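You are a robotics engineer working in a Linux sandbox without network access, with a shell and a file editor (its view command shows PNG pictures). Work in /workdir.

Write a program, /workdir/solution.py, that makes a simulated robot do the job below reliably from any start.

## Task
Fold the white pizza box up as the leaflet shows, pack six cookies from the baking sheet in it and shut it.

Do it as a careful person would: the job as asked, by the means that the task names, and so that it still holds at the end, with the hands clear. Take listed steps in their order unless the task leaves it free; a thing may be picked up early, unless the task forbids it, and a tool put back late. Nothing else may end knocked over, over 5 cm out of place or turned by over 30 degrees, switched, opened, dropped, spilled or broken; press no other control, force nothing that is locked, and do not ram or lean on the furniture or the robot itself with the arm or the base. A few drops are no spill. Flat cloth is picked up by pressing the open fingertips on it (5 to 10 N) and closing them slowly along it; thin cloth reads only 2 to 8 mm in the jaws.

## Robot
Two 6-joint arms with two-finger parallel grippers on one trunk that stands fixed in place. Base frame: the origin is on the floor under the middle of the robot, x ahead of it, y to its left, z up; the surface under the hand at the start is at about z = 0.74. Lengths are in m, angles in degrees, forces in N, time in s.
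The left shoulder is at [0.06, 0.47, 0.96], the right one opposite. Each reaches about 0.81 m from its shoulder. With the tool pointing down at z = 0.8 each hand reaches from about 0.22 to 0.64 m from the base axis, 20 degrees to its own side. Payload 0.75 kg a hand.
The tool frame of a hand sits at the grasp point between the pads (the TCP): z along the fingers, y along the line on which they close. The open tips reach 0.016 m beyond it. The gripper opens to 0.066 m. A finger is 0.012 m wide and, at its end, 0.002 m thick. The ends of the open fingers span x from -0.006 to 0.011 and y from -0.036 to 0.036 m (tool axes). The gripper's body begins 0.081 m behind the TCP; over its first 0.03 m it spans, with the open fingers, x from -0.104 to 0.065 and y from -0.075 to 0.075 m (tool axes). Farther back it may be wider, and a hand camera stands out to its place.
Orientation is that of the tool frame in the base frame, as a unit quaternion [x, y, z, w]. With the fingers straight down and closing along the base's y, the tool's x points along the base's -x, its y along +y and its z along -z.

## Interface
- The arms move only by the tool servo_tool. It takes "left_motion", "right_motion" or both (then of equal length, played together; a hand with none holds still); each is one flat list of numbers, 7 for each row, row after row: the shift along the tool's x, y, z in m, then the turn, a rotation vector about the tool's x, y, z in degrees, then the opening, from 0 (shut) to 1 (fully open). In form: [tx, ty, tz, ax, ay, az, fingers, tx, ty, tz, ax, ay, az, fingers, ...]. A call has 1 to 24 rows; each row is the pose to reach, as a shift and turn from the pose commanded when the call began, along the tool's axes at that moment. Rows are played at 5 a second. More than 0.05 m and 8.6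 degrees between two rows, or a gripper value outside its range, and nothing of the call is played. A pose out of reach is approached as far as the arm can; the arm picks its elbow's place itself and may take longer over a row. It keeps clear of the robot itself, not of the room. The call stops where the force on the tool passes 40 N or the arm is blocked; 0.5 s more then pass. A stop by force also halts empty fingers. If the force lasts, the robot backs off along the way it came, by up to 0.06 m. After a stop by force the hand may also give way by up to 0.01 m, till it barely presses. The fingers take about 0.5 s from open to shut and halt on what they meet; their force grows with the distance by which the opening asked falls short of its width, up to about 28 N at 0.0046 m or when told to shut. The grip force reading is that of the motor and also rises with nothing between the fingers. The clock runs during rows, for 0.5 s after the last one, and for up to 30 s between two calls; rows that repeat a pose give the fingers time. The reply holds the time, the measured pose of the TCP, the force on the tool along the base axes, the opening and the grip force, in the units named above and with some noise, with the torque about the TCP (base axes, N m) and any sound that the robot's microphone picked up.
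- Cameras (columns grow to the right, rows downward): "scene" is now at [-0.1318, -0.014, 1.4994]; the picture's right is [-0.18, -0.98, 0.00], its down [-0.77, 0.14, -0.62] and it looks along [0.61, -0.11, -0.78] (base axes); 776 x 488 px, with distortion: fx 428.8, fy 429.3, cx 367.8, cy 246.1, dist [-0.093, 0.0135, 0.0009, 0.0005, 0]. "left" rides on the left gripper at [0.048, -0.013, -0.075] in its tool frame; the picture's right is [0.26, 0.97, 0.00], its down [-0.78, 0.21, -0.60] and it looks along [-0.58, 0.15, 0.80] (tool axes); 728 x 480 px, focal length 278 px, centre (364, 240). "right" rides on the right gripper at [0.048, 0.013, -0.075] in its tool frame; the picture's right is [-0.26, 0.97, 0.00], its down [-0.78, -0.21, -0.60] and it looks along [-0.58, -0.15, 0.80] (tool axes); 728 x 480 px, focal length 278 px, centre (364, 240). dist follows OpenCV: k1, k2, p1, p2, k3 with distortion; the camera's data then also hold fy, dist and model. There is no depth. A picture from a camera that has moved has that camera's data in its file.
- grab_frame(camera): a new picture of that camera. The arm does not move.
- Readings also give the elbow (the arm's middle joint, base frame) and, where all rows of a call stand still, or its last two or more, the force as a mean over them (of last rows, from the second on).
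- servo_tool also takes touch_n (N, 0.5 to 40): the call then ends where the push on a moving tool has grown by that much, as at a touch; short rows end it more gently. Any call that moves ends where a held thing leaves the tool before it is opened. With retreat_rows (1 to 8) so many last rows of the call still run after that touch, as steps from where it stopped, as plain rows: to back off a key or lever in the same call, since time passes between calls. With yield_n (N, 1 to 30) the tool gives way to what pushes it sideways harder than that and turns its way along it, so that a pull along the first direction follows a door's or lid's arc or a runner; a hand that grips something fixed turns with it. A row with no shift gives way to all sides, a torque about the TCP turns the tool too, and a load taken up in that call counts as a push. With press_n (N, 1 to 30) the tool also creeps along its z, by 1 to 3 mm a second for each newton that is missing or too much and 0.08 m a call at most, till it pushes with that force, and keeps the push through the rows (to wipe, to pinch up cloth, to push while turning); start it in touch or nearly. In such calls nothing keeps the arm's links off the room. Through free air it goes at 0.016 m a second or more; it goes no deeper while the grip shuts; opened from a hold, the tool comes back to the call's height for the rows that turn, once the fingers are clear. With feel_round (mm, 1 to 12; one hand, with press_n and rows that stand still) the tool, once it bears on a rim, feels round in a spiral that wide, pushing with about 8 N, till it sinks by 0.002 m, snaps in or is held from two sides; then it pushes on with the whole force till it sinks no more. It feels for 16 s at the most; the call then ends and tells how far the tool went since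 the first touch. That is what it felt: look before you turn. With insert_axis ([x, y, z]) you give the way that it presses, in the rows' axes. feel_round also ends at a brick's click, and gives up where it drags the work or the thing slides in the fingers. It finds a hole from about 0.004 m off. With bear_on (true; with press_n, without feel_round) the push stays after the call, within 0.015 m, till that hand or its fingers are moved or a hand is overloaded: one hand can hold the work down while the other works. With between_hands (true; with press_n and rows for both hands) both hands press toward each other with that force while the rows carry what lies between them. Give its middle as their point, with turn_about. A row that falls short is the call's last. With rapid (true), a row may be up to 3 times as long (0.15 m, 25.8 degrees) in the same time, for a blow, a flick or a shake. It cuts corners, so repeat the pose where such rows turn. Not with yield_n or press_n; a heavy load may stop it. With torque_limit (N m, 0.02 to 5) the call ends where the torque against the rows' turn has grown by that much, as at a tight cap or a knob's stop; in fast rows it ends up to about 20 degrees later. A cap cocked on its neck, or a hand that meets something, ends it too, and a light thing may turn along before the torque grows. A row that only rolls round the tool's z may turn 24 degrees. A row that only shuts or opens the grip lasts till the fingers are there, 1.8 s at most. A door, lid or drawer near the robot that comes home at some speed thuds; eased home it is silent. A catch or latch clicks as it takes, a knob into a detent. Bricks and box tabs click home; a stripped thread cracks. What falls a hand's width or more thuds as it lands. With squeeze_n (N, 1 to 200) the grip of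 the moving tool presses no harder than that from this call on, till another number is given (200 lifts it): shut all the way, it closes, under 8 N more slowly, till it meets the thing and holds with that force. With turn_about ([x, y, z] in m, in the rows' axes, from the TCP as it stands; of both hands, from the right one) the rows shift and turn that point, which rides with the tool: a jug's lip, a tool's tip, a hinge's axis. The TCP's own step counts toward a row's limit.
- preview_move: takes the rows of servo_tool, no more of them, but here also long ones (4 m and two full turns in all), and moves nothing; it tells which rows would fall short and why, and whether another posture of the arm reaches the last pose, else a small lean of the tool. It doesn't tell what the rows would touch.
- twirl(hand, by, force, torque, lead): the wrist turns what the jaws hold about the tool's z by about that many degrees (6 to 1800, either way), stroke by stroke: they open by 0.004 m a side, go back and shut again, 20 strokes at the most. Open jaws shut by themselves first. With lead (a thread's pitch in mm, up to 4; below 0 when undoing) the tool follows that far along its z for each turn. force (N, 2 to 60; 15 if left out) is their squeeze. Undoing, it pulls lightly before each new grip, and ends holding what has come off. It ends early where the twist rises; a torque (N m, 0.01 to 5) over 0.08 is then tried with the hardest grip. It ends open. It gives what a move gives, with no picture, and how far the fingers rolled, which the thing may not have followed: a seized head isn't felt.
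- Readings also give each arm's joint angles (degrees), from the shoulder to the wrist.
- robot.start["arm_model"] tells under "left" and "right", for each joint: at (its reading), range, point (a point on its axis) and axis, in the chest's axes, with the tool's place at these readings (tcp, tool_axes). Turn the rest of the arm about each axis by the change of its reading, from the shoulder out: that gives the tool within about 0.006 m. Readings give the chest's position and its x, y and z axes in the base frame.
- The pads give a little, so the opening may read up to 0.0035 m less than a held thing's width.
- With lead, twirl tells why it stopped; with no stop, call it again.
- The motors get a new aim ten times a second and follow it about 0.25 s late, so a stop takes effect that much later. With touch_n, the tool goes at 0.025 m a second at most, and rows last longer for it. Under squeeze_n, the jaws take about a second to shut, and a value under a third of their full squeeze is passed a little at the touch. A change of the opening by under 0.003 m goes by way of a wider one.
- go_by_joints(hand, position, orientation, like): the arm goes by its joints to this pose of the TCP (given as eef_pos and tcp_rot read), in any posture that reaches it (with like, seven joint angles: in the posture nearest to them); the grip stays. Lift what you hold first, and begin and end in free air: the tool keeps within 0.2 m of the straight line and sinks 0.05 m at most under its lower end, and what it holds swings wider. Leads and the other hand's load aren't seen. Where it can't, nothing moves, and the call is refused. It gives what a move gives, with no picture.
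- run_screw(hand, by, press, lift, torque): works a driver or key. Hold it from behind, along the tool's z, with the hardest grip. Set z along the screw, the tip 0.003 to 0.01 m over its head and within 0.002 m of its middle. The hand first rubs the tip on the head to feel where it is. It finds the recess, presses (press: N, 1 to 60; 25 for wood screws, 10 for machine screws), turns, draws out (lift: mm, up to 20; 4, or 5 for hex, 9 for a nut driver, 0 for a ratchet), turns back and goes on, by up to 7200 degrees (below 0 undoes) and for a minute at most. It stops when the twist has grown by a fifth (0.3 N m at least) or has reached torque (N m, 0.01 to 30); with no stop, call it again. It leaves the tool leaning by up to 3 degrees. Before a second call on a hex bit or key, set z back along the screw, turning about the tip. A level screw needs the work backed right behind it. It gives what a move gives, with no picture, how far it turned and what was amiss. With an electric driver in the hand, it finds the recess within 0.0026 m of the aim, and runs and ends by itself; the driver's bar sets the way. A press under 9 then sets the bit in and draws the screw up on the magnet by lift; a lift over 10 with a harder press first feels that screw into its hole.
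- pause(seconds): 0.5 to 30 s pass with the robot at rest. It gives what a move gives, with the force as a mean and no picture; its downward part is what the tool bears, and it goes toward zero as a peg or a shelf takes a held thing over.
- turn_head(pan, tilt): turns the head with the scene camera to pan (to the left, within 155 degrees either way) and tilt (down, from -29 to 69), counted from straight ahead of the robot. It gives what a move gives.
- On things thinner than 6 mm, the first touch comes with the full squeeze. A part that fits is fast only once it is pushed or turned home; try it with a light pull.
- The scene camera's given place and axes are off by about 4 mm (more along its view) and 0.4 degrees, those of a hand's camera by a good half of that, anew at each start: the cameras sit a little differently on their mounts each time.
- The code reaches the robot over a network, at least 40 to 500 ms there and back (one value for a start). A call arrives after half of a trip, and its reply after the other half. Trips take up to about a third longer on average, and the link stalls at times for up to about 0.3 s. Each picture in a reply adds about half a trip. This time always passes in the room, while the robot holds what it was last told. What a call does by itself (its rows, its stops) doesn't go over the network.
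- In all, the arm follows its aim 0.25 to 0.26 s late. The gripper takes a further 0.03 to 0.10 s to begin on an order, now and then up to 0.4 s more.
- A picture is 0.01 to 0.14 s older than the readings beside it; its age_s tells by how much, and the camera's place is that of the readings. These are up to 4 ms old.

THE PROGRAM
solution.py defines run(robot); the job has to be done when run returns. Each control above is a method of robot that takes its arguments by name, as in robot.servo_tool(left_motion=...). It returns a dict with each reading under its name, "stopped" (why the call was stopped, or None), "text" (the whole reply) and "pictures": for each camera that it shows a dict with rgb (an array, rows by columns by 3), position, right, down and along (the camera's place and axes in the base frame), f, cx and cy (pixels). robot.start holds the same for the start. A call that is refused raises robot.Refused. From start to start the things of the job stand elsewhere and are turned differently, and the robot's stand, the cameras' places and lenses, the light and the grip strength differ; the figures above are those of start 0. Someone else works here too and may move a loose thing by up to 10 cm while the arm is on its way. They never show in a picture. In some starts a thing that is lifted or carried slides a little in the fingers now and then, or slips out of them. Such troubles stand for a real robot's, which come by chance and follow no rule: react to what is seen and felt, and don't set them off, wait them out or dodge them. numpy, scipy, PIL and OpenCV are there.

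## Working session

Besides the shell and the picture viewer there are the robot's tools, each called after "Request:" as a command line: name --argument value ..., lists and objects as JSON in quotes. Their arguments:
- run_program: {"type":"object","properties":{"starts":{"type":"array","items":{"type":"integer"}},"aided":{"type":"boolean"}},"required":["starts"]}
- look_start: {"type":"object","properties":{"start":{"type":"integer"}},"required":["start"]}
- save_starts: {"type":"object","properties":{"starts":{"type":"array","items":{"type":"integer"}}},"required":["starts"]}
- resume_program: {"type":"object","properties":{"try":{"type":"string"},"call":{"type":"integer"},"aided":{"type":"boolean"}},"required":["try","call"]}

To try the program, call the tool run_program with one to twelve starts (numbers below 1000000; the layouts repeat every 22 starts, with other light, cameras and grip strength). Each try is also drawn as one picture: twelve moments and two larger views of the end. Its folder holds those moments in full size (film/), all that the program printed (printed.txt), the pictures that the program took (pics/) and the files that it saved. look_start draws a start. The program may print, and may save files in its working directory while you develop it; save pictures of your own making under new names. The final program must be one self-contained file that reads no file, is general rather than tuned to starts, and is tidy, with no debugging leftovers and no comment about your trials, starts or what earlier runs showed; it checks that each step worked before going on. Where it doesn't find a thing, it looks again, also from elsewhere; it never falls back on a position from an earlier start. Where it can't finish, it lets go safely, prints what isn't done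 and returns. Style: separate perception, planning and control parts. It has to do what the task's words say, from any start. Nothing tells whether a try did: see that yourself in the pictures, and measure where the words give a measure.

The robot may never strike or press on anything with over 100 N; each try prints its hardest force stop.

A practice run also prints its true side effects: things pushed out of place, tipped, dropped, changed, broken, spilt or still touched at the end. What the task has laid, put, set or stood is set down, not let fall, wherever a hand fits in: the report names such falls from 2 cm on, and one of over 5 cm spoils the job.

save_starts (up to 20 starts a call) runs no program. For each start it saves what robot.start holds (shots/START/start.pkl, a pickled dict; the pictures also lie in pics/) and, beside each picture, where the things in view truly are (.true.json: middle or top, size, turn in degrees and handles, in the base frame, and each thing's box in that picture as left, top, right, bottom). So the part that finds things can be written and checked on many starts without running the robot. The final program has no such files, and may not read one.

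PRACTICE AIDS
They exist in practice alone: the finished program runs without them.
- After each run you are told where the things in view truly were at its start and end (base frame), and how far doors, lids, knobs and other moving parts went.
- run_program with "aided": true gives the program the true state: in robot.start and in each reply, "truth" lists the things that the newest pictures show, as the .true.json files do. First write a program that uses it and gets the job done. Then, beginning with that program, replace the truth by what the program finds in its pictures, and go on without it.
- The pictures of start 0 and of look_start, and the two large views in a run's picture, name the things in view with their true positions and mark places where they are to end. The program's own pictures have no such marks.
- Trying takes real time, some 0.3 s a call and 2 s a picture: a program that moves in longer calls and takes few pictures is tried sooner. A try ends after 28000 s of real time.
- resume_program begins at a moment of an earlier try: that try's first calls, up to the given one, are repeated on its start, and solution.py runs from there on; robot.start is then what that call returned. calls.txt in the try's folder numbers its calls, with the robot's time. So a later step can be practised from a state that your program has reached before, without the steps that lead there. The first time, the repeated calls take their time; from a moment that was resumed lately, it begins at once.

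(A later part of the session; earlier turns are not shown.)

```bash
cd /workdir; ls; wc -l src/*.py; cat src/a_geometry.py
```

```text
__pycache__
build.py
dev.py
dev2.py
dev3.py
devrun.py
dry.py
dry2.py
exp1.py
job.py
lay.py
lg
lg2
lib.py
log.txt
main_dev.py
mon.py
mon2.py
pics
pt.py
rect.py
runs
shots
skills.py
solution.py
src
start0
t1.py
t10.py
t11.py
t12.py
t13.py
t2.py
t20.py
t21.py
t22.py
t23.py
t24.py
t25.py
t26.py
t27.py
t28.py
t3.py
t4.py
t5.py
t6.py
t7.py
t8.py
t9.py
v
variant.py
vis.py
   188 src/a_geometry.py
   560 src/b_perception.py
   289 src/c_control.py
   510 src/d_planning.py
   541 src/e_job.py
  2088 total
"""Fold the pizza box up, pack six cookies in it and shut it.

The parts are: geometry, perception, control, planning, and the steps of the job.
Lengths are in metres and angles in degrees, unless a name or a comment says mm.
"""
import contextlib
import copy
import functools
import itertools
import math
from collections import Counter, namedtuple

import cv2
import numpy as np
from scipy.optimize import least_squares
from scipy.spatial.transform import Rotation

# ============================================================================
# Geometry
# ============================================================================

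MM = 1e-3
TABLE = 0.74
HALF_CARD = 1.5 * MM
COOKIE_RADIUS, COOKIE_HEIGHT = 0.025, 0.018
UP = np.array([0.0, 0.0, 1.0])
DOWN = np.diag([-1.0, 1.0, -1.0])       # the tool's axes with the fingers straight down
PLATE_EDGE, PLATE_TOP = 0.173, 0.84     # the plate that carries the arms overhangs the table


class Setback(Exception):
    """A step did not go as planned."""


def vec(*values):
    return np.array(values, float)


def sin(angle):
    return np.sin(np.radians(angle))


def cos(angle):
    return np.cos(np.radians(angle))


def unit(v):
    v = np.asarray(v, float)
    return v / (np.linalg.norm(v, axis=-1, keepdims=True) + 1e-12)


def dot(a, b):
    return (a * b).sum(-1)


def cross(a, b):
    return a[..., [1, 2, 0]] * b[..., [2, 0, 1]] - a[..., [2, 0, 1]] * b[..., [1, 2, 0]]


def rot_x(angle):
    c, s = math.cos(math.radians(angle)), math.sin(math.radians(angle))
    return np.array([[1, 0, 0], [0, c, -s], [0, s, c]])


def rot_y(angle):
    c, s = math.cos(math.radians(angle)), math.sin(math.radians(angle))
    return np.array([[c, 0, s], [0, 1, 0], [-s, 0, c]])


def rot_z(angle):
    c, s = math.cos(math.radians(angle)), math.sin(math.radians(angle))
    return np.array([[c, -s, 0], [s, c, 0], [0, 0, 1]])


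def turn(rotation_vector):
    return cv2.Rodrigues(np.radians(np.asarray(rotation_vector, float)))[0]


def turn_of(axes):
    return Rotation.from_matrix(axes).as_rotvec(degrees=True)


def tool_axes(fingers, closing):
    """The tool's axes, given where the fingers point and the line on which they close."""
    z = unit(fingers)
    y = unit(closing - z * dot(z, np.asarray(closing)))
    return np.c_[cross(y, z), y, z]


# The blank in mm: the origin is the middle of the bottom, and y points to the lid.
# Each panel turns about a line through `hinge` and lies toward `heading` while flat.
Panel = namedtuple("Panel", "parent hinge heading length outline")


def both_halves(half):
    return half + [(-x, y) for x, y in reversed(half)]


def cut_blank():
    panels = {
        "bottom": Panel(None, (0, 0), 0, 0, both_halves([(96.5, -101.5), (96.5, 101.5)])),
        "front": Panel("bottom", (0, -101.5), -90, 48.2, both_halves([(97.7, -149.7), (97.7, -101.5)])),
        "rim": Panel("front", (0, -149.7), -90, 6.9, both_halves([(96, -156.6), (96, -149.7)])),
        "inner": Panel("rim", (0, -156.6), -90, 47, both_halves([(90.8, -203.6), (93.3, -156.6)])),
        "back": Panel("bottom", (0, 101.5), 90, 48.5, both_halves([(97, 101.5), (97, 150)])),
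        "lid": Panel("back", (0, 150), 90, 192.5, both_halves([(92, 150), (92, 342.5)])),
        "flap": Panel("lid", (0, 342.5), 90, 40.9, both_halves([(89, 342.5), (75.8, 383.4)])),
    }
    side = [(96.5, -98), (144.6, -98), (144.6, 98), (96.5, 98)]
    front_ear = [(99, -98), (99, -158.8), (132.6, -158.8), (142.6, -140), (142.6, -98)]
    back_ear = [(142.6, 98), (142.6, 135.7), (132.6, 155), (100, 155), (100, 98)]
    wing = [(92, 156.5), (103, 161.6), (113.5, 171), (123.5, 184.5), (132, 202), (132, 323), (92, 337)]
    for hand, s, heading in (("right", 1, 0), ("left", -1, 180)):
        def mirror(outline):
            return [(s * x, y) for x, y in outline[::s]]
        panels[hand + " side"] = Panel("bottom", (s * 96.5, 0), heading, 48.1, mirror(side))
        panels[hand + " front ear"] = Panel(hand + " side", (s * 120.8, -98), -90, 60.8, mirror(front_ear))
        panels[hand + " back ear"] = Panel(hand + " side", (s * 120.8, 98), 90, 57.6, mirror(back_ear))
        panels[hand + " wing"] = Panel("lid", (s * 92, 260), heading, 40, mirror(wing))
    return panels


PANELS = cut_blank()
NAMES = list(PANELS)
CREASES = NAMES[1:]


def ancestry(name):
    return [] if name == "bottom" else [name] + ancestry(PANELS[name].parent)


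class Box:
    """Where the box lies on the table and how far each crease is bent."""

    def __init__(self, x, y, yaw, angles=None):
        self.x, self.y, self.yaw = x, y, yaw
        self.angles = dict.fromkeys(NAMES, 0.0) | (angles or {})
        self.middle = vec(x, y, TABLE + HALF_CARD)
        self.axes = rot_z(yaw)
        self.known = {"bottom": (self.middle, self.axes)}

    def placed(self, x, y, yaw):
        return Box(x, y, yaw, self.angles)

    def bent(self, angles):
        return Box(self.x, self.y, self.yaw, self.angles | angles)

    def at(self, x, y, z):
        """A point given in mm along the bottom's axes."""
        return self.middle + self.axes @ vec(x, y, z) * MM

    def hinge(self, name):
        """A point on the panel's crease, and axes with x along the unbent panel and y along the crease."""
        panel = PANELS[name]
        origin, axes = self.frame(panel.parent)
        return origin + axes @ vec(*panel.hinge, 0) * MM, axes @ rot_z(panel.heading)

    def frame(self, name):
        """The origin and axes that take a point of the flat blank to where that panel has it now."""
        if name not in self.known:
            panel = PANELS[name]
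            point, axes = self.hinge(name)
            axes = axes @ rot_y(-self.angles[name]) @ rot_z(-panel.heading)
            self.known[name] = point - axes @ vec(*panel.hinge, 0) * MM, axes
        return self.known[name]

    def frames(self):
        origins, axes = zip(*map(self.frame, NAMES))
        return np.array(origins), np.array(axes)

    def point(self, name, x, y, z=0):
        """Where a point of a panel is, given in mm on the flat blank."""
        origin, axes = self.frame(name)
        return origin + axes @ vec(x, y, z) * MM

    def corners(self, name):
        return np.array([self.point(name, x, y) for x, y in PANELS[name].outline])

    def top(self):
        return max(self.corners(name)[:, 2].max() for name in NAMES)

    def local(self, point):
        """A point in mm along the bottom's axes."""
        return (point - self.middle) @ self.axes / MM

    def holds(self, point):
        return np.abs(self.local(point)[:2]).max() < 85
```

```bash
cd /workdir; cat src/b_perception.py
```

```text
# ============================================================================
# Perception
# ============================================================================

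class View:
    """One picture, with the best known place of its camera and how unsure that is (m, degrees)."""

    def __init__(self, picture, position, axes, slack):
        self.position, self.axes, self.slack = position, axes, slack
        self.focal = picture["f"]
        self.centre = vec(picture["cx"], picture["cy"]) - 0.5
        self.rgb = np.ascontiguousarray(picture["rgb"])
        if "dist" in picture:
            self.rgb = self.straightened(picture)
        shade = cv2.GaussianBlur(np.log(self.rgb[..., ::2].astype(np.float32) + 12), (0, 0), 0.6)
        self.slopes = np.dstack([cv2.Sobel(shade, -1, 1, 0), cv2.Sobel(shade, -1, 0, 1)]) / 4
        light = self.rgb.max(2)
        arms = (light < 0.3 * np.percentile(light[::4, ::4], 98)).astype(np.uint8)
        grain = np.ones((5, 5) if "dist" in picture else (11, 11))
        arms = cv2.morphologyEx(arms, cv2.MORPH_OPEN, grain)
        if position[0] < PLATE_EDGE:
            grid = np.mgrid[:arms.shape[0], :arms.shape[1]][::-1].transpose(1, 2, 0)
            arms |= self.on_plane(grid, PLATE_TOP)[..., 0] < PLATE_EDGE + 4 * MM
        self.clear = 1 - cv2.dilate(arms, np.ones((7, 7))).astype(np.float32)

    def straightened(self, picture):
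        (cx, cy), f = self.centre, self.focal
        lens = np.array([[f, 0, cx], [0, picture["fy"], cy], [0, 0, 1]])
        ideal = np.array([[f, 0, cx], [0, f, cy], [0, 0, 1]])
        maps = cv2.initUndistortRectifyMap(lens, np.array(picture["dist"]), None, ideal,
                                           self.rgb.shape[1::-1], cv2.CV_32FC1)
        return cv2.remap(self.rgb, *maps, cv2.INTER_CUBIC)

    def project(self, points):
        local = (points - self.position) @ self.axes
        depth = np.maximum(local[..., 2], 1e-3)
        return local[..., :2] / depth[..., None] * self.focal + self.centre, depth

    def ray(self, pixels):
        flat = (pixels - self.centre) / self.focal
        return unit(np.concatenate([flat, np.ones_like(flat[..., :1])], -1) @ self.axes.T)

    def on_plane(self, pixels, height):
        rays = self.ray(pixels)
        return self.position + rays * ((height - self.position[2]) / np.minimum(rays[..., 2:], -1e-3))

    def shows(self, points):
        pixels, depth = self.project(points)
        return (sample(self.clear, pixels[:, None])[:, 0] > 0.5) & (depth > 0.03)


def sample(image, pixels):
    if not pixels.size:
        return np.zeros(pixels.shape[:2] + image.shape[2:])
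    return cv2.remap(image, pixels.astype(np.float32), None, cv2.INTER_LINEAR)


def trace_blank(step=7):
    """Points along the blank's edges: place, outward direction, panel, and the panel beyond a crease or -1."""
    rows = []

    def trace(outline, own, creases):
        for a, b in zip(np.array(outline, float), np.roll(outline, -1, 0)):
            length = np.linalg.norm(b - a)
            out = vec(b[1] - a[1], a[0] - b[0]) / length
            beyond = [n for n in creases if abs(dot(out, rot_z(PANELS[n].heading)[:2, 0])) > 0.99
                      and abs(dot(out, a - PANELS[n].hinge)) < 1]
            count = round(length / (step * (1.6 if beyond else 1)))
            if beyond != [own]:
                rows.extend([*(a + (b - a) * (i + 0.5) / count) * MM, 0, *out, 0, NAMES.index(own),
                             NAMES.index(beyond[0]) if beyond else -1] for i in range(count))

    for name, panel in PANELS.items():
        trace(panel.outline, name, [n for n in CREASES if name in (n, PANELS[n].parent)])
    for x in (-71, 34.5):
        trace([(x, -96.7), (x, -92.5), (x + 36.5, -92.5), (x + 36.5, -96.7)], "bottom", [])
    rows = np.array(rows)
    return rows[:, :3], rows[:, 3:6], rows[:, 6].astype(int), rows[:, 7].astype(int)


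def fence_panels():
    """Each panel as half planes (a, b, c), with a x + b y < c inside."""
    fences = np.zeros((len(NAMES), 7, 3)) + [0, 0, 1]
    for i, panel in enumerate(PANELS.values()):
        corners = np.array(panel.outline) * MM
        out = unit((np.roll(corners, -1, 0) - corners)[:, ::-1] * [1, -1])
        fences[i, :len(corners)] = np.c_[out, dot(out, corners)]
    return fences


EDGE_POINT, EDGE_OUT, EDGE_PANEL, EDGE_BEYOND = trace_blank()
FENCES = fence_panels()
MOVES_WITH = np.array([[crease in ancestry(name) for crease in CREASES] for name in NAMES])

# `across` points from the white face over the edge; `cut` edges are darker than the face beside them.
Edges = namedtuple("Edges", "point across pixel normal depth cut weight panel")


def crossings(view, points, own, origins, axes):
    """Whether another panel hides each point, and whether one lies behind it."""
    eye = np.einsum("pij,pi->pj", axes, view.position - origins)[:, None]
    local = (points[None] - origins[:, None]) @ axes
    ray = unit(eye - local)
    reach = -local[..., 2] / np.where(np.abs(ray[..., 2]) < 1e-6, 1e-6, ray[..., 2])
    hit = local[..., :2] + reach[..., None] * ray[..., :2]
    outside = (hit @ FENCES[..., :2].transpose(0, 2, 1) - FENCES[:, None, :, 2]).max(2)
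    other = (np.arange(len(NAMES))[:, None, None] != own).all(2)
    return (other & (outside < MM) & (reach > MM / 3)).any(0), (other & (outside < 0) & (reach < -MM)).any(0)


def expected_edges(view, box, skip=(), masked=True):
    """The edges that this view should show of the box, without the panels that ride on the creases in `skip`."""
    origins, axes = box.frames()
    loose = MOVES_WITH[:, [CREASES.index(name) for name in skip]].any(1)
    pick = ~loose[EDGE_PANEL] & ((EDGE_BEYOND < 0) | ~loose[EDGE_BEYOND])
    panel, beyond = EDGE_PANEL[pick], EDGE_BEYOND[pick]
    point = np.einsum("nij,nj->ni", axes[panel], EDGE_POINT[pick]) + origins[panel]
    out = np.einsum("nij,nj->ni", axes[panel], EDGE_OUT[pick])
    onward = np.einsum("nij,nj->ni", axes[beyond], EDGE_OUT[pick])
    face = axes[panel][..., 2]
    sight = unit(view.position - point)
    across = cross(cross(face, out), sight)
    length = np.linalg.norm(across, axis=1)
    across = unit(across) * np.sign(dot(across, out))[:, None]
    crease = beyond >= 0
    cut = ~crease & (dot(out, sight) > 0.12)
    offset = np.where(crease, 1.3, np.abs(dot(face, across)) * np.where(dot(out, sight) > 0, -1, 1))
    shift = across * (offset * HALF_CARD)[:, None]
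    hidden, white = crossings(view, point - shift * cut[:, None], np.c_[panel, beyond], origins, axes)
    keep = ~hidden & (length > 0.3) & (~crease | (dot(onward, across) < -0.1) & (dot(out, across) > 0.1))
    if masked:
        keep &= view.shows(point)
    weight = length * np.where(white & ~cut, 0.25, np.where(crease, 0.7, 1))
    far = keep & cut & white
    point = np.r_[(point + shift)[keep], (point - shift)[far]]
    across = np.r_[across[keep], -across[far]]
    pixel, depth = view.project(point)
    return Edges(point, across, pixel, unit(across @ view.axes[:, :2]), depth,
                 *(np.r_[column[keep], column[far]] for column in (cut, weight, panel)))


def contrast(slopes, normal, cut):
    """The step from card to what lies beyond: darker in blue, or of another hue where no cut edge shows."""
    red = -(slopes[..., 0] * normal[..., 0] + slopes[..., 2] * normal[..., 1])
    blue = -(slopes[..., 1] * normal[..., 0] + slopes[..., 3] * normal[..., 1])
    return np.maximum(blue, np.where(cut, 0, np.abs(blue - red)))


def belief(step):
    return step ** 2 / (step ** 2 + 0.11 ** 2)


def profiles(view, edges, reach):
    """The contrast along each edge's normal, out to `reach` pixels either way."""
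    offsets = np.arange(-math.ceil(reach), math.ceil(reach) + 1.0)
    pixels = edges.pixel[:, None] + offsets[:, None] * edges.normal[:, None]
    steps = contrast(sample(view.slopes, pixels), edges.normal[:, None], edges.cut[:, None])
    return offsets, steps * sample(view.clear, pixels)


def reach_in(view, edges, blur):
    """An error of `blur` metres in pixels."""
    return np.clip(blur * view.focal / edges.depth, 1.2, 16)


def support(views, box, blur=MM, skip=()):
    """For each panel, the weight of its edges that the pictures bear out and of all that they should show."""
    found, shown = np.zeros((2, len(NAMES)))
    for view in views:
        edges = expected_edges(view, box, skip)
        reach = reach_in(view, edges, blur)
        offsets, steps = profiles(view, edges, 1.5 * reach.max(initial=1))
        best = (belief(steps) * np.exp(-0.5 * (offsets / reach[:, None]) ** 2)).max(1)
        found += np.bincount(edges.panel, best * edges.weight, len(NAMES))
        shown += np.bincount(edges.panel, edges.weight, len(NAMES))
    return found, shown


def merit(views, box, blur=MM, skip=()):
    found, shown = support(views, box, blur, skip)
    return found.sum() - 0.35 * shown.sum()


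def edge_equations(view, box, blur, skip):
    """Offsets of the seen edges (m), their weights, and their slopes by box pose, creases and camera pose."""
    edges = expected_edges(view, box, skip)
    reach = reach_in(view, edges, blur)
    offsets, steps = profiles(view, edges, 2 * reach.max(initial=1) + 1)
    peak = (steps[:, 1:-1] >= steps[:, :-2]) & (steps[:, 1:-1] >= steps[:, 2:])
    worth = peak * belief(steps[:, 1:-1] * 0.5) * np.exp(-0.5 * (offsets[1:-1] / reach[:, None]) ** 2)
    rows, best = np.arange(len(steps)), worth.argmax(1) + 1
    before, top, after = (steps[rows, best + i] for i in (-1, 0, 1))
    shift = offsets[best] + np.clip(0.5 * (before - after) / np.minimum(before - 2 * top + after, -1e-6), -0.5, 0.5)
    seen = view.ray(edges.pixel + shift[:, None] * edges.normal)
    lever = edges.point - view.position
    gap = dot(seen, edges.across) * np.linalg.norm(lever, axis=1)
    noise = np.hypot(0.6 * edges.depth / view.focal, max(0.6 * MM, blur / 3))
    weight = edges.weight * belief(top) * (worth.max(1) > 0.02) / (noise ** 2 + gap ** 2) / 3
    degree = math.radians(1)
    by_pose = np.c_[edges.across[:, :2], cross(edges.point - box.middle, edges.across)[:, 2] * degree]
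    by_crease = np.stack([cross(edges.across, edges.point - point) @ axes[:, 1] * degree
                          for point, axes in map(box.hinge, CREASES)], 1) * MOVES_WITH[edges.panel]
    by_camera = -np.c_[edges.across, cross(lever, edges.across) * degree]
    return gap, weight, np.c_[by_pose, by_crease], by_camera


def fit_box(views, box, freedom, blurs, skip=(), play=(0.02, 0.02, 4)):
    """Pull the box and the cameras onto the seen edges; `freedom` is how far each crease may be off.

    Returns the box and the spread that is left in x, y, yaw and each crease.
    """
    own = 3 + len(CREASES)
    spreads = np.r_[play, [freedom.get(name, 0.01) for name in CREASES],
                    np.concatenate([np.repeat(view.slack, 3) for view in views])]
    change = np.zeros(len(spreads))
    for blur in blurs:
        normal, pull = np.diag(spreads ** -2.0), -change / spreads ** 2
        for i, view in enumerate(views):
            gap, weight, by_box, by_camera = edge_equations(view, box, blur, skip)
            slopes = np.zeros((len(gap), len(spreads)))
            slopes[:, :own], slopes[:, own + 6 * i:own + 6 * i + 6] = by_box, by_camera
            normal += slopes.T @ (slopes * weight[:, None])
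            pull += slopes.T @ (weight * gap)
        step = np.linalg.solve(normal, pull)
        change += step
        box = Box(box.x + step[0], box.y + step[1], box.yaw + step[2],
                  {name: max(box.angles[name] + d, -8) for name, d in zip(CREASES, step[3:own])})
        for view, d in zip(views, step[own:].reshape(-1, 6)):
            view.position, view.axes = view.position + d[:3], turn(d[3:]) @ view.axes
    spread = np.sqrt(np.diag(np.linalg.inv(normal)))
    return box, dict(zip(["x", "y", "yaw"] + CREASES, spread))


def search_box(view, box, radius, yaws, skip=(), count=3):
    """The likeliest places for a box of this shape within `radius` of where it was."""
    maps = np.array([cv2.dilate(belief(contrast(view.slopes, vec(cos(h), sin(h)).astype(np.float32), False)),
                                np.ones((4, 4))) for h in range(0, 360, 30)])
    maps = (maps - 0.4) * view.clear
    maps[:, [0, -1]] = maps[:, :, [0, -1]] = 0
    height, width = view.clear.shape
    line = np.arange(-radius, radius + MM, 6 * MM)
    shifts = np.array([(x, y, 0) for x in line for y in line if math.hypot(x, y) <= radius + MM])
    moved = (shifts @ view.axes).astype(np.float32).T[..., None]
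    results = []
    for yaw in yaws:
        edges = expected_edges(view, box.placed(box.x, box.y, yaw), skip, masked=False)
        pick = np.flatnonzero(edges.weight > 0.4)[::3]
        x, y, z = moved + ((edges.point[pick] - view.position) @ view.axes).astype(np.float32).T[:, None]
        column = np.clip(x / z * view.focal + float(view.centre[0] + 1), 0, width - 1).astype(np.int32)
        row = np.clip(y / z * view.focal + float(view.centre[1] + 1), 0, height - 1).astype(np.int32)
        heading = np.rint(np.degrees(np.arctan2(*edges.normal[pick].T[::-1])) / 30).astype(np.int32) % 12
        votes = maps.take((heading * height + row) * width + column) @ edges.weight[pick]
        results += [(votes[i], box.x + shifts[i, 0], box.y + shifts[i, 1], yaw) for i in np.argsort(-votes)[:8]]
    places = []
    for _, x, y, yaw in sorted(results, reverse=True):
        if all(math.hypot(x - p.x, y - p.y) + abs(yaw - p.yaw) * 3 * MM > 0.02 for p in places):
            places.append(box.placed(x, y, yaw))
            if len(places) == count:
                break
    return places


Sighting = namedtuple("Sighting", "box views spread match")


def locate(views, places, freedom, skip):
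    """The best fit of the box's steady panels, starting from each of these places."""
    fits = []
    for box in places:
        trial = [copy.copy(view) for view in views]
        box, _ = fit_box(trial[:1], box, {}, vec(8, 5, 3) * MM, skip)
        trial[0] = copy.copy(views[0])
        box, spread = fit_box(trial, box, freedom, vec(5, 3, 2) * MM, skip)
        found, shown = (part.sum() for part in support(trial, box, 1.5 * MM, skip))
        fits.append((found - 0.35 * shown, Sighting(box, trial, spread, found / (shown + 8))))
    return max(fits, key=lambda fit: fit[0])[1]


def track(views, box, guesses=(), give=3.0):
    """Find the box again in new views, of which the first is the scene camera's.

    Each entry of `guesses` lists other angles for some creases; the best of each list is taken.
    Creases that have been bent may be `give` degrees off.
    """
    skip = sorted({name for options in guesses for name in options[0]})
    freedom = {name: give if angle > 2.5 else 0.5 for name, angle in box.angles.items()}
    seen = None
    for radius, swing in ((0.03, 6), (0.14, 39)):
        if seen is None or seen.match < 0.55:
            places = search_box(views[0], box, radius, box.yaw + np.arange(-swing, swing + 1, 3), skip, 2)
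            seen = locate(views, places + [seen.box if seen else box], freedom, skip)
    box, views = seen.box, seen.views
    for options in guesses:
        skip = [name for name in skip if name not in options[0]]
        box = max((box.bent(angles) for angles in options), key=lambda guess: merit(views, guess, 2 * MM, skip))
        freedom |= dict.fromkeys(options[0], 6.0)
    box, spread = fit_box(views, box, freedom, vec(3, 2, 1, 1) * MM)
    found, shown = support(views, box, 1.5 * MM)
    return Sighting(box, views, spread, found.sum() / (shown.sum() + 8))


def angles_between(name, low, high, step=2.5):
    return [{name: angle} for angle in np.arange(low, high + step / 2, step)]


def card_colour(view, box):
    points = np.array([box.point(name, x, y + middle) for name, middle in (("bottom", 0), ("lid", 246))
                       for x in range(-60, 61, 20) for y in range(-60, 61, 20)])
    colours = sample(view.rgb, view.project(points)[0][:, None])[:, 0][view.shows(points)]
    return np.percentile(colours, 70, axis=0) if len(colours) > 10 else None


def purple(colours):
    """Whether colours, given as shares of the card's, are those of icing."""
    red, green, blue = np.moveaxis(colours, -1, 0)
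    return (blue > 1.45 * green) & (red > 1.1 * green) & (blue > 0.25)


def pale(colours):
    return (colours.min(-1) > 0.7) & (colours.min(-1) > 0.77 * colours.max(-1))


Disc = namedtuple("Disc", "top filled on_white")


def find_discs(view, white, centre, span, cell=MM):
    """Iced cookie tops in the level square round `centre`, the best seen first."""
    line = np.arange(-span, span, cell)
    grid = centre + np.stack(np.broadcast_arrays(line[:, None], line[None], 0), -1)
    colours = sample(view.rgb, view.project(grid)[0]) / white
    iced = cv2.morphologyEx(purple(colours).astype(np.float32), cv2.MORPH_CLOSE, np.ones((3, 3)))
    near = np.arange(-0.04, 0.04 + cell / 2, cell)
    radius = np.hypot(near[:, None], near[None])

    def share(mask, inner, outer):
        ring = ((radius >= inner) & (radius < outer)).astype(np.float32)
        return cv2.filter2D(mask.astype(np.float32), -1, ring / ring.sum(), borderType=cv2.BORDER_CONSTANT)

    icing = COOKIE_RADIUS - 1.5 * MM
    filled = share(iced, 0, icing)
    worth = cv2.GaussianBlur(filled - 0.8 * share(iced, icing + MM, icing + 6 * MM), (0, 0), 1)
    on_white = share(pale(colours), icing + 6 * MM, 0.04)
    discs = []
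    while worth.max() > 0.4:
        i, j = np.unravel_index(worth.argmax(), worth.shape)
        discs.append(Disc(grid[i, j], filled[i, j], on_white[i, j]))
        cv2.circle(worth, (int(j), int(i)), round(1.5 * COOKIE_RADIUS / cell), 0, -1)
    return discs


class TableMap:
    """Where the table is, and what lies or stands on it besides the box."""

    CELL = 4 * MM
    CORNER = vec(0.16, -0.8)

    def __init__(self):
        self.grid = np.dstack([np.mgrid[:170, :380].transpose(1, 2, 0) * self.CELL + self.CORNER,
                               np.full((170, 380), TABLE)])
        self.table, self.things, self.standing = np.zeros((3, 170, 380), bool)
        self.distances = {}

    def update(self, view, box, white, arms, cookies):
        hidden = np.zeros(view.clear.shape, np.uint8)
        for name in NAMES:
            outline = np.rint(view.project(box.corners(name))[0]).astype(np.int32)
            cv2.fillConvexPoly(hidden, outline, 1)
            cv2.polylines(hidden, [outline], True, 1, 7)
        pixels, depths = view.project(arms[:, :3])
        for pixel, radius in zip(np.rint(pixels).astype(int), arms[:, 3] / depths * view.focal):
            cv2.circle(hidden, tuple(pixel.tolist()), int(radius * 1.5) + 3, 1, -1)
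        pixels = view.project(self.grid)[0]
        seen = sample(view.clear * (1 - hidden), pixels) > 0.9
        colours = sample(view.rgb, pixels) / white + 1e-3
        red, green, blue = np.moveaxis(colours, -1, 0)
        wood = (green > 0.72 * red) & (blue < 0.85 * red) & (blue < 0.9 * green) & (red > 0.45)
        mat = (green > 0.97 * red) & (blue < 1.3 * green) & (green > 0.35) & (green < 0.75)
        block = np.ones((3, 3))
        things = cv2.morphologyEx((seen & (pale(colours) | purple(colours))).astype(np.uint8), cv2.MORPH_OPEN,
                                  np.ones((2, 2)))
        things = cv2.morphologyEx(things, cv2.MORPH_CLOSE, block, iterations=3) > 0
        standing = cv2.blur((seen & pale(colours) & (green > 0.92 * red)).astype(np.float32), (9, 9)) > 0.7
        standing = cv2.dilate(cv2.morphologyEx(standing.astype(np.uint8), cv2.MORPH_OPEN, block, iterations=2),
                              block, iterations=2) > 0
        for cookie in cookies:
            standing &= np.linalg.norm(self.grid[..., :2] - cookie[:2], axis=2) > 0.08
        self.table |= seen & (wood | mat)
        self.things = np.where(seen, things, self.things)
        self.standing |= standing & things
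        under = np.zeros(self.table.shape, np.uint8)
        for name in ("bottom", "lid") if box.angles["back"] < 3 else ("bottom",):
            cv2.fillConvexPoly(under, np.rint(self.cells(box.corners(name))[:, ::-1]).astype(np.int32), 1)
        self.things &= under == 0
        support = cv2.morphologyEx((self.table | self.things).astype(np.uint8), cv2.MORPH_OPEN, block)
        self.distances = {"things": self.distance_to(self.things),
                          "standing": self.distance_to(self.standing),
                          "edge": self.near_edge(support > 0, seen)}

    def cells(self, points):
        return (points[..., :2] - self.CORNER) / self.CELL

    def distance_to(self, mask):
        """Distance to the marked cells, below zero within them."""
        outside, inside = (cv2.distanceTransform(m.astype(np.uint8), cv2.DIST_L2, 3) for m in (~mask, mask))
        return np.clip(outside - inside, -200, 200) * self.CELL

    def near_edge(self, support, seen):
        """Distance beyond a straight line along the nearest cells that are known to be table."""
        first = np.where(support.any(0), support.argmax(0), len(support))
        columns = np.flatnonzero((np.abs(self.grid[0, :, 1]) < 0.5) & (first < 70))
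        if len(columns) < 20:
            return self.grid[..., 0] - 0.25
        line = least_squares(lambda k: k[0] + k[1] * self.grid[0, columns, 1] - first[columns],
                             [np.percentile(first[columns], 20), 0], loss="cauchy").x
        return (np.arange(len(support))[:, None] - line[0] - line[1] * self.grid[..., 1]) * self.CELL

    def distance(self, kind, points):
        """How far these points are from the `things`, from what is `standing`, or from the table's `edge`."""
        cells = np.clip(np.rint(self.cells(points)), 0, vec(*self.table.shape) - 1).astype(int)
        return self.distances[kind][cells[..., 0], cells[..., 1]]


def given_pose(picture):
    axes = np.array([picture["right"], picture["down"], picture["along"]]).T
    return vec(*picture["position"]), Rotation.from_matrix(axes).as_matrix()


Sight = namedtuple("Sight", "arm angles given seen")


class Eyes:
    """Takes the pictures, and keeps what is known of the box, the cookies, the table and the arms' errors."""

    def __init__(self, link, arms):
        self.link, self.arms = link, arms
        self.table = TableMap()
        self.box = self.scene_pose = self.white = None
        self.cookies, self.strangers = [], []
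        self.sights, self.taps = [], []
        self.shift = np.zeros(3)

    def picture(self, camera):
        return self.link.call("grab_frame", camera=camera)["pictures"][camera]

    def hand_view(self, arm):
        picture = self.picture(arm.hand)
        return View(picture, *arm.camera_pose(arm.angles(), given_pose(picture), arm.errors), (1.5 * MM, 0.25))

    def find_blank(self):
        """Search the table for the flat blank, and set the scene camera's place by it."""
        picture = self.picture("scene")
        view = View(picture, *given_pose(picture), (4 * MM, 0.4))
        places = search_box(view, Box(0.4, -0.1, 0), 0.3, range(0, 360, 3), count=5)
        seen = locate([view], places, {}, ())
        if seen.match < 0.65 or support(seen.views, seen.box)[1].sum() < 120:
            return False
        view = seen.views[0]
        self.box, _ = fit_box([view], seen.box, {}, vec(1, 1) * MM)
        self.scene_pose = view.position, view.axes
        self.white = card_colour(view, self.box)
        discs = self.discs_on_table(view)
        self.cookies = [disc.top for disc in discs if disc.on_white > 0.12]
        self.strangers = [disc.top for disc in discs if disc.on_white <= 0.12]
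        self.chart(view)
        return True

    def chart(self, view):
        bodies = np.concatenate([arm.outline() for arm in self.arms])
        self.table.update(view, self.box, self.white, bodies, self.cookies)

    def look(self, arm=None, guesses=(), give=3.0):
        """Update the box from the scene camera and, if an arm is given, from that hand's too."""
        views = [View(self.picture("scene"), *self.scene_pose, (1.5 * MM, 0.1))]
        if arm:
            views.append(self.hand_view(arm))
        seen = track(views, self.box, guesses, give)
        if seen.match < 0.5:
            raise Setback("the box does not look as expected")
        for name in (next(iter(options[0])) for options in guesses):
            if seen.spread[name] > 4:
                raise Setback(f"the {name} cannot be seen")
        self.box = seen.box
        self.chart(seen.views[0])
        return seen

    def discs_on_table(self, view):
        centre = vec(0.45, self.box.y + 0.2, TABLE + 4 * MM + COOKIE_HEIGHT)
        return [disc for disc in find_discs(view, self.white, centre, 0.42, 2 * MM) if disc.filled > 0.55]

    def count_cookies(self, view):
        """The cookies' tops: discs on the sheet's paper, in the box, or dropped where no other disc lay."""
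        def dropped(disc):
            return (disc.filled > 0.8 and self.box.y - 0.15 < disc.top[1] < 0.4 and disc.top[0] < 0.62
                    and all(math.dist(disc.top, other) > 0.07 for other in self.strangers))

        self.cookies = [disc.top for disc in self.discs_on_table(view)
                        if disc.on_white > 0.12 or self.box.holds(disc.top) or dropped(disc)]

    def cookies_near(self, view, top, span):
        """Cookie tops that a hand camera shows round this place, the nearest first."""
        white = self.white * np.percentile(view.rgb[::4, ::4, 1], 95) / self.white[1]
        discs = find_discs(view, white, top, span)
        return sorted((disc.top for disc in discs), key=lambda seen: math.dist(seen, top))

    def sight(self, arm):
        """Learn the arm's errors from where its camera sees the flat blank."""
        picture, angles = self.picture(arm.hand), arm.angles()
        given = given_pose(picture)
        view = View(picture, *given, (0.02, 3))
        doubt = 0.3 ** sum(sight.arm is arm for sight in self.sights)
        spread = np.r_[1.5, 1.2, 1.5, 2, 2, 3.5, np.zeros(6)] * doubt
        trials = []
        for change in np.random.default_rng(0).normal(size=(int(20 + 250 * doubt), 12)) * spread:
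            trial = copy.copy(view)
            trial.position, trial.axes = arm.camera_pose(angles, given, arm.errors + change)
            trials.append(trial)
        trials = sorted(trials, key=lambda trial: -merit([trial], self.box, 4 * MM))[:4]
        for trial in trials:
            fit_box([trial], self.box, {}, vec(9, 6, 4, 3, 2, 1, 1) * MM, play=(1e-5, 1e-5, 1e-3))
        view = max(trials, key=lambda trial: merit([trial], self.box))
        found, shown = (part.sum() for part in support([view], self.box))
        if found < max(35, 0.65 * shown):
            return False
        self.sights.append(Sight(arm, angles, given, (view.position, view.axes)))
        self.calibrate()
        return True

    def tap(self, arm, height):
        """Learn from the fingertips bearing on something of known height."""
        self.taps.append((arm, arm.angles(), height))
        self.calibrate()

    def calibrate(self):
        """Fit both arms' errors, and the scene camera's error across the table, to all sights and taps."""
        middle = self.box.middle

        def corrected(pose, shift):
            spin = rot_z(shift[2])
            return middle + spin @ (pose[0] - middle) + vec(*shift[:2], 0) * MM, spin @ pose[1]

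        def misfit(values):
            errors = dict(zip(self.arms, values[:24].reshape(2, 12)))
            out = [values[:24] / np.tile(np.repeat([4, 4, 1.5, 0.2], 3), 2), (self.shift + values[24:]) / [7, 7, 0.6]]
            for arm, angles, given, seen in self.sights:
                position, axes = arm.camera_pose(angles, given, errors[arm])
                seen_position, seen_axes = corrected(seen, values[24:])
                tip = (arm.joints.forward(angles).tip - given[0]) @ given[1]
                out += [(seen_position - position + (seen_axes - axes) @ tip) / MM, 3 * turn_of(seen_axes @ axes.T)]
            out += [[3 * (arm.joints.forward(angles + errors[arm][:6]).tip[2] - height) / MM]
                    for arm, angles, height in self.taps]
            return np.concatenate(out)

        values = least_squares(misfit, np.r_[self.arms[0].errors, self.arms[1].errors, 0, 0, 0]).x
        self.arms[0].errors, self.arms[1].errors, shift = np.split(values, [12, 24])
        self.shift += shift
        self.sights = [sight._replace(seen=corrected(sight.seen, shift)) for sight in self.sights]
        self.scene_pose = corrected(self.scene_pose, shift)
        self.box = self.box.placed(self.box.x + shift[0] * MM, self.box.y + shift[1] * MM, self.box.yaw + shift[2])
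```

```bash
cd /workdir; cat src/c_control.py
```

```text
# ============================================================================
# Control
# ============================================================================

OPEN = 0.066
TIP = vec(0.003, 0, 0.016)      # the middle of the fingertips, from the TCP

# A pose of the fingertips. `press` is a downward force (N), borne `lever` from their middle along the jaws.
Pose = namedtuple("Pose", "tip axes opening press lever", defaults=(None, None, None))
Chain = namedtuple("Chain", "tip axes jacobian points")
Row = namedtuple("Row", "tip axes opening angles drift press lever")


def shifted(pose, shift=0.0, **changes):
    return pose._replace(tip=pose.tip + shift, **changes)


def backed(pose, distance, **changes):
    return shifted(pose, -pose.axes[:, 2] * distance, **changes)


class Stopped(Setback):
    """The robot ended a move early."""


class Link:
    """The robot's controls and its newest readings."""

    def __init__(self, robot):
        self.robot = robot
        self.readings = dict(robot.start)

    def call(self, control, **arguments):
        try:
            reply = getattr(self.robot, control)(**arguments)
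        except self.robot.Refused as refusal:
            raise Setback(f"{control} was refused: {refusal}") from None
        self.readings.update(reply)
        return reply

    def wait(self, seconds):
        self.call("pause", seconds=seconds)


class Joints:
    """Kinematics of one six-joint arm with a spherical wrist."""

    USED = [0, 1, 3, 4, 5, 6]
    UPPER_ARM, FOREARM, HAND = vec(0.0595, 0, 0.3), 0.3, vec(0, 0, 0.1997) + TIP

    def __init__(self, start, hand):
        model = start["arm_model"][hand]
        self.limits = np.array(model["range"])[self.USED]
        self.shoulder = vec(*model["point"][1]) + start["chest position"]
        self.signs = vec(-1, 1, 1, -1, 1, -1) if hand == "left" else np.ones(6)

    def forward(self, angles):
        q = angles * self.signs
        waist = rot_z(q[0])
        elbow = self.shoulder + waist @ rot_y(q[1]) @ self.UPPER_ARM
        forearm = waist @ rot_y(q[1] + q[2])
        wrist = elbow + forearm[:, 2] * self.FOREARM
        rolled = forearm @ rot_z(q[3])
        axes = rolled @ rot_y(q[4]) @ rot_z(q[5])
        tip = wrist + axes @ self.HAND
        points = np.array([self.shoulder, self.shoulder, elbow, wrist - forearm[:, 2] * 0.1, wrist,
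                           wrist + axes[:, 2] * 0.1047])
        lines = np.array([UP, waist[:, 1], waist[:, 1], forearm[:, 2], rolled[:, 1], axes[:, 2]])
        lines *= self.signs[:, None]
        return Chain(tip, axes, np.c_[cross(lines, tip - points), lines].T, points)

    def inverse(self, tip, axes, near=None):
        """The joint angles for a pose, and by how much they miss it."""
        x, y, z = tip - axes @ self.HAND - self.shoulder
        upper, fore = math.hypot(*self.UPPER_ARM), self.FOREARM
        kink = math.atan2(self.UPPER_ARM[0], self.UPPER_ARM[2])
        wanted = math.hypot(x, y, z)
        span = min(max(wanted, 0.06), upper + fore - 1e-4)
        waist = math.degrees(math.atan2(y, x))
        shoulder = math.degrees(math.atan2(math.hypot(x, y), z) - kink
                                - math.acos((upper ** 2 + span ** 2 - fore ** 2) / (2 * upper * span)))
        elbow = math.degrees(kink + math.pi - math.acos((upper ** 2 + fore ** 2 - span ** 2) / (2 * upper * fore)))
        rest = (rot_z(waist) @ rot_y(shoulder + elbow)).T @ axes
        wrist = [math.atan2(rest[1, 2], rest[0, 2]), math.acos(min(1, rest[2, 2])), math.atan2(rest[2, 1], -rest[2, 0])]
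        angles = vec(waist, shoulder, elbow, *map(math.degrees, wrist)) * self.signs
        if near is not None:
            angles[3::2] += 360 * np.round((near[3::2] - angles[3::2]) / 360)
        allowed = np.minimum(np.maximum(angles, self.limits[:, 0]), self.limits[:, 1])
        return allowed, abs(wanted - span) + math.radians(np.abs(allowed - angles).max())


# Balls (x, y, z, radius) that cover the shut hand, from the fingertips. The first eight are the fingers'.
HAND_BALLS = MM * np.array(
    [(0, s * y, -z, r) for s in (1, -1) for y, z, r in ((1, 6, 5), (4, 20, 9), (9, 40, 15), (11, 65, 21))]
    + [(0, y, -112, 24) for y in (-55, -20, 20, 55)]
    + [(45, 0, -98, 24), (40, 0, -125, 25), (-45, 0, -128, 31), (-76, 0, -128, 31), (0, 0, -165, 40), (0, 0, -216, 45)])


class Arm:
    """Drives one arm so that its true fingertips follow a path, allowing for its errors, sag and give."""

    GIVE = vec(0.9, 0.2, 0.2, 0.8, 0.37, 3.0)           # degrees a joint gives per N m
    SAG = vec(0, 1.04, 0.7, 3.2, 2.56, 0)               # degrees per kg m of the arm's own weight
    LAG = vec(0.1, 0.11, 0.23, 0.14, 0.22, 0.16)        # degrees a joint trails by friction
    LAG_BY_LOAD = vec(0, 0.62, 0.18, 0, 0, 0)

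    def __init__(self, link, hand):
        self.link, self.hand = link, hand
        self.joints = Joints(link.readings, hand)
        self.errors = np.zeros(12)      # joint offsets (degrees), then the camera's shift (mm) and turn (degrees)
        self.drift = np.zeros(6)        # the way each joint last went, from -1 to 1
        self.opening, self.press, self.lever = min(OPEN, self.width()), 0.0, 0.0
        self.parked = False
        self.settle()

    def reading(self, name):
        return self.link.readings[f"{self.hand}_{name}"]

    def width(self):
        return self.reading("gripper_width")

    def read_pose(self):
        axes = Rotation.from_quat(self.reading("tcp_rot")).as_matrix()
        return self.reading("eef_pos") + axes @ TIP, axes

    def angles(self):
        return self.joints.inverse(*self.read_pose(), np.array(self.reading("joint angles"))[Joints.USED])[0]

    def true_pose(self):
        return Pose(*self.joints.forward(self.angles() + self.errors[:6])[:2])

    def aim(self):
        return Pose(*self.joints.forward(self.aimed + self.errors[:6])[:2])

    def camera_pose(self, angles, given, errors):
        read, true = self.joints.forward(angles), self.joints.forward(angles + errors[:6])
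        twist = true.axes @ read.axes.T
        return (true.tip + twist @ (given[0] - read.tip + read.axes @ errors[6:9] * MM),
                twist @ given[1] @ turn(errors[9:]))

    def balls(self, angles, opening):
        chain = self.joints.forward(angles)
        hand = HAND_BALLS.copy()
        hand[:8, 1] += np.sign(hand[:8, 1]) * opening / 2
        hand[:, :3] = chain.tip + hand[:, :3] @ chain.axes.T
        return np.r_[hand, np.c_[np.linspace(chain.points[3], chain.points[2], 6), np.full(6, 0.042)]]

    def body(self, angles=None, opening=None):
        """Hand and forearm as balls, both where they truly are and where the robot believes them to be."""
        angles = self.aimed + self.errors[:6] if angles is None else angles
        opening = self.opening if opening is None else opening
        return np.array([self.balls(angles, opening), self.balls(angles - self.errors[:6], opening)])

    def outline(self):
        points = self.joints.forward(self.aimed).points
        return np.r_[self.body()[0], np.c_[np.linspace(points[1], points[2], 7), np.full(7, 0.05)]]

    def settle(self):
        """Take where the arm has come to rest as the start of the next move."""
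        self.aimed = self.angles()
        self.commanded = self.command_for(self.aimed, self.drift, 0, 0)

    def command_for(self, angles, drift, press, lever):
        chain = self.joints.forward(angles)
        lines, load = chain.jacobian[3:].T, np.zeros(6)
        for centre, count, mass in ((chain.points[2], 2, 0.6), (chain.points[4], 4, 1.0),
                                    (chain.tip - chain.axes[:, 2] * 0.116, 6, 1.06)):
            load[:count] -= mass * cross(lines[:count], centre - chain.points[:count])[:, 2]
        trail = self.SAG * load - drift * (self.LAG + self.LAG_BY_LOAD * np.abs(load))
        torques = chain.jacobian.T @ np.r_[press * UP, cross(chain.axes[:, 1] * lever, press * UP)]
        return self.joints.forward(angles - trail - self.GIVE * torques)[:2]

    def rows_for(self, poses, step, swing):
        here, grip = self.aim(), vec(self.opening, self.press, self.lever)
        angles, drift, offsets, rows = self.aimed, self.drift, self.errors[:6], []
        for pose in poses:
            goal = vec(*(old if new is None else new for old, new in zip(grip, pose[2:])))
            twist = turn_of(here.axes.T @ pose.axes)
            count = int(max(math.dist(here.tip, pose.tip) / step, np.linalg.norm(twist) / swing)) + 1
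            for share in np.arange(1, count + 1) / count:
                true, miss = self.joints.inverse(here.tip + (pose.tip - here.tip) * share,
                                                 here.axes @ turn(twist * share), angles + offsets)
                if miss > 2 * MM:
                    raise Setback(f"the {self.hand} arm cannot reach")
                opening, press, lever = goal if share == 1 else grip + (goal - grip) * share
                drift, angles = np.clip(drift + (true - offsets - angles) / 0.15, -1, 1), true - offsets
                if press > 3:
                    drift[1] = 1
                rows.append(Row(*self.command_for(angles, drift, press, lever), opening, angles, drift, press, lever))
            here, grip = pose, goal
        return self.playable(rows)

    def playable(self, rows):
        """Split rows that are too long, and merge steps of the jaws too small to be made directly."""
        (tip, axes), out = self.commanded, []
        for row in rows:
            twist = turn_of(axes.T @ row.axes)
            count = int(max(math.dist(tip, row.tip) / 0.045, np.linalg.norm(twist) / 8.3)) + 1
            out += [row._replace(tip=tip + (row.tip - tip) * share, axes=axes @ turn(twist * share))
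                    for share in np.arange(1, count + 1) / count]
            tip, axes = row[:2]
        opening, least = self.opening, 3.2 * MM
        for i, row in enumerate(out):
            last = out[-1].opening
            wanted = last if all(abs(later.opening - last) < least for later in out[i:]) else row.opening
            opening = wanted if abs(wanted - opening) >= least else opening
            out[i] = row._replace(opening=opening)
        return out

    def move(self, poses, step=0.03, swing=7, hold=1, **options):
        """Go through these poses in rows of at most `step` and `swing`, then stand for `hold` rows."""
        rows = self.rows_for(poses, step, swing)
        rows += rows[-1:] * hold
        self.parked = False
        for first in range(0, len(rows), 24):
            part = rows[first:first + 24]
            tip, axes = self.commanded
            motion = [float(value) for row in part
                      for value in (*(row.tip - row.axes @ TIP - tip + axes @ TIP) @ axes, *turn_of(axes.T @ row.axes),
                                    np.clip(row.opening / OPEN, 0, 1))]
            reply = self.link.call("servo_tool", **{self.hand + "_motion": motion}, **options)
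            self.commanded = part[-1][:2]
            self.opening, self.aimed, self.drift, self.press, self.lever = part[-1][2:]
            if reply["stopped"] or "short" in reply["text"]:
                self.commanded, self.aimed, self.press = self.read_pose(), self.angles(), 0.0
                raise Stopped(reply["stopped"] or f"the {self.hand} arm fell short")
        if self.press == 0:
            self.settle()

    def reach(self, pose, **options):
        """Move to a pose in free air, and once more if the hand came to rest beside it."""
        self.move([pose], **options)
        if math.dist(self.true_pose().tip, pose.tip) > 1.2 * MM:
            self.move([pose], **options)

    def overhead(self, tip, axes, height, near):
        """A point at this height over the tip, drawn in toward the shoulder if it is out of reach."""
        outward = unit(vec(*(tip - self.joints.shoulder)[:2], 0))
        for back in np.arange(0, 0.12, 0.01):
            point = vec(*tip[:2], max(tip[2], height)) - outward * back
            angles, miss = self.joints.inverse(point, axes, near)
            if miss < 1e-4 and angles[2] > min(22, near[2] - 1):
                break
        return point, angles

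    def travel(self, pose, height, hold=1):
        """Rise to `height`, swing over by the joints, and come down to the pose."""
        here = self.aim()
        start, first = self.overhead(here.tip, here.axes, height, self.aimed + self.errors[:6])
        end, last = self.overhead(pose.tip, pose.axes, height, self.joints.inverse(pose.tip, pose.axes)[0])
        way = [Pose(start, here.axes)] if start[2] > here.tip[2] + 2 * MM else []
        count = int(np.abs(last - first).max() / 25) + 1
        for share in np.arange(1, count + 1) / count:
            angles = first + (last - first) * share
            tip, axes = self.joints.forward(angles)[:2]
            level = start[2] + (end[2] - start[2]) * share
            way.append(Pose(self.overhead(tip, axes, level, angles)[0], axes, pose.opening))
        self.move(way + [pose], step=0.04, swing=8, hold=hold)

    def shut(self, squeeze=200, opening=0.0):
        """Close the jaws, wait until they stand still, and give their width."""
        self.move([self.aim()._replace(opening=opening)], hold=3, squeeze_n=squeeze)
        for _ in range(5):
            before = self.width()
            if before < 4 * MM:
                break
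            self.link.wait(0.5)
            if before - self.width() < 0.6 * MM:
                break
        return self.width()

    def let_go(self, opening, distance):
        here = self.aim()._replace(opening=opening)
        self.move([here, here, backed(here, distance)], hold=0)

    def withdraw(self):
        """From wherever the hand is: stop pressing, open, and back away by the first way that works."""
        here = self.aim()._replace(press=0)
        opening = min(OPEN, self.width() + 0.02)
        for ways in ([shifted(here, UP * 4 * MM)], [shifted(here, UP * 4 * MM, opening=opening)],
                     [backed(here, 0.05), shifted(here, UP * 0.05), backed(here, 0.025)]):
            for way in ways:
                try:
                    self.move([way], hold=2)
                    break
                except Setback:
                    continue
```

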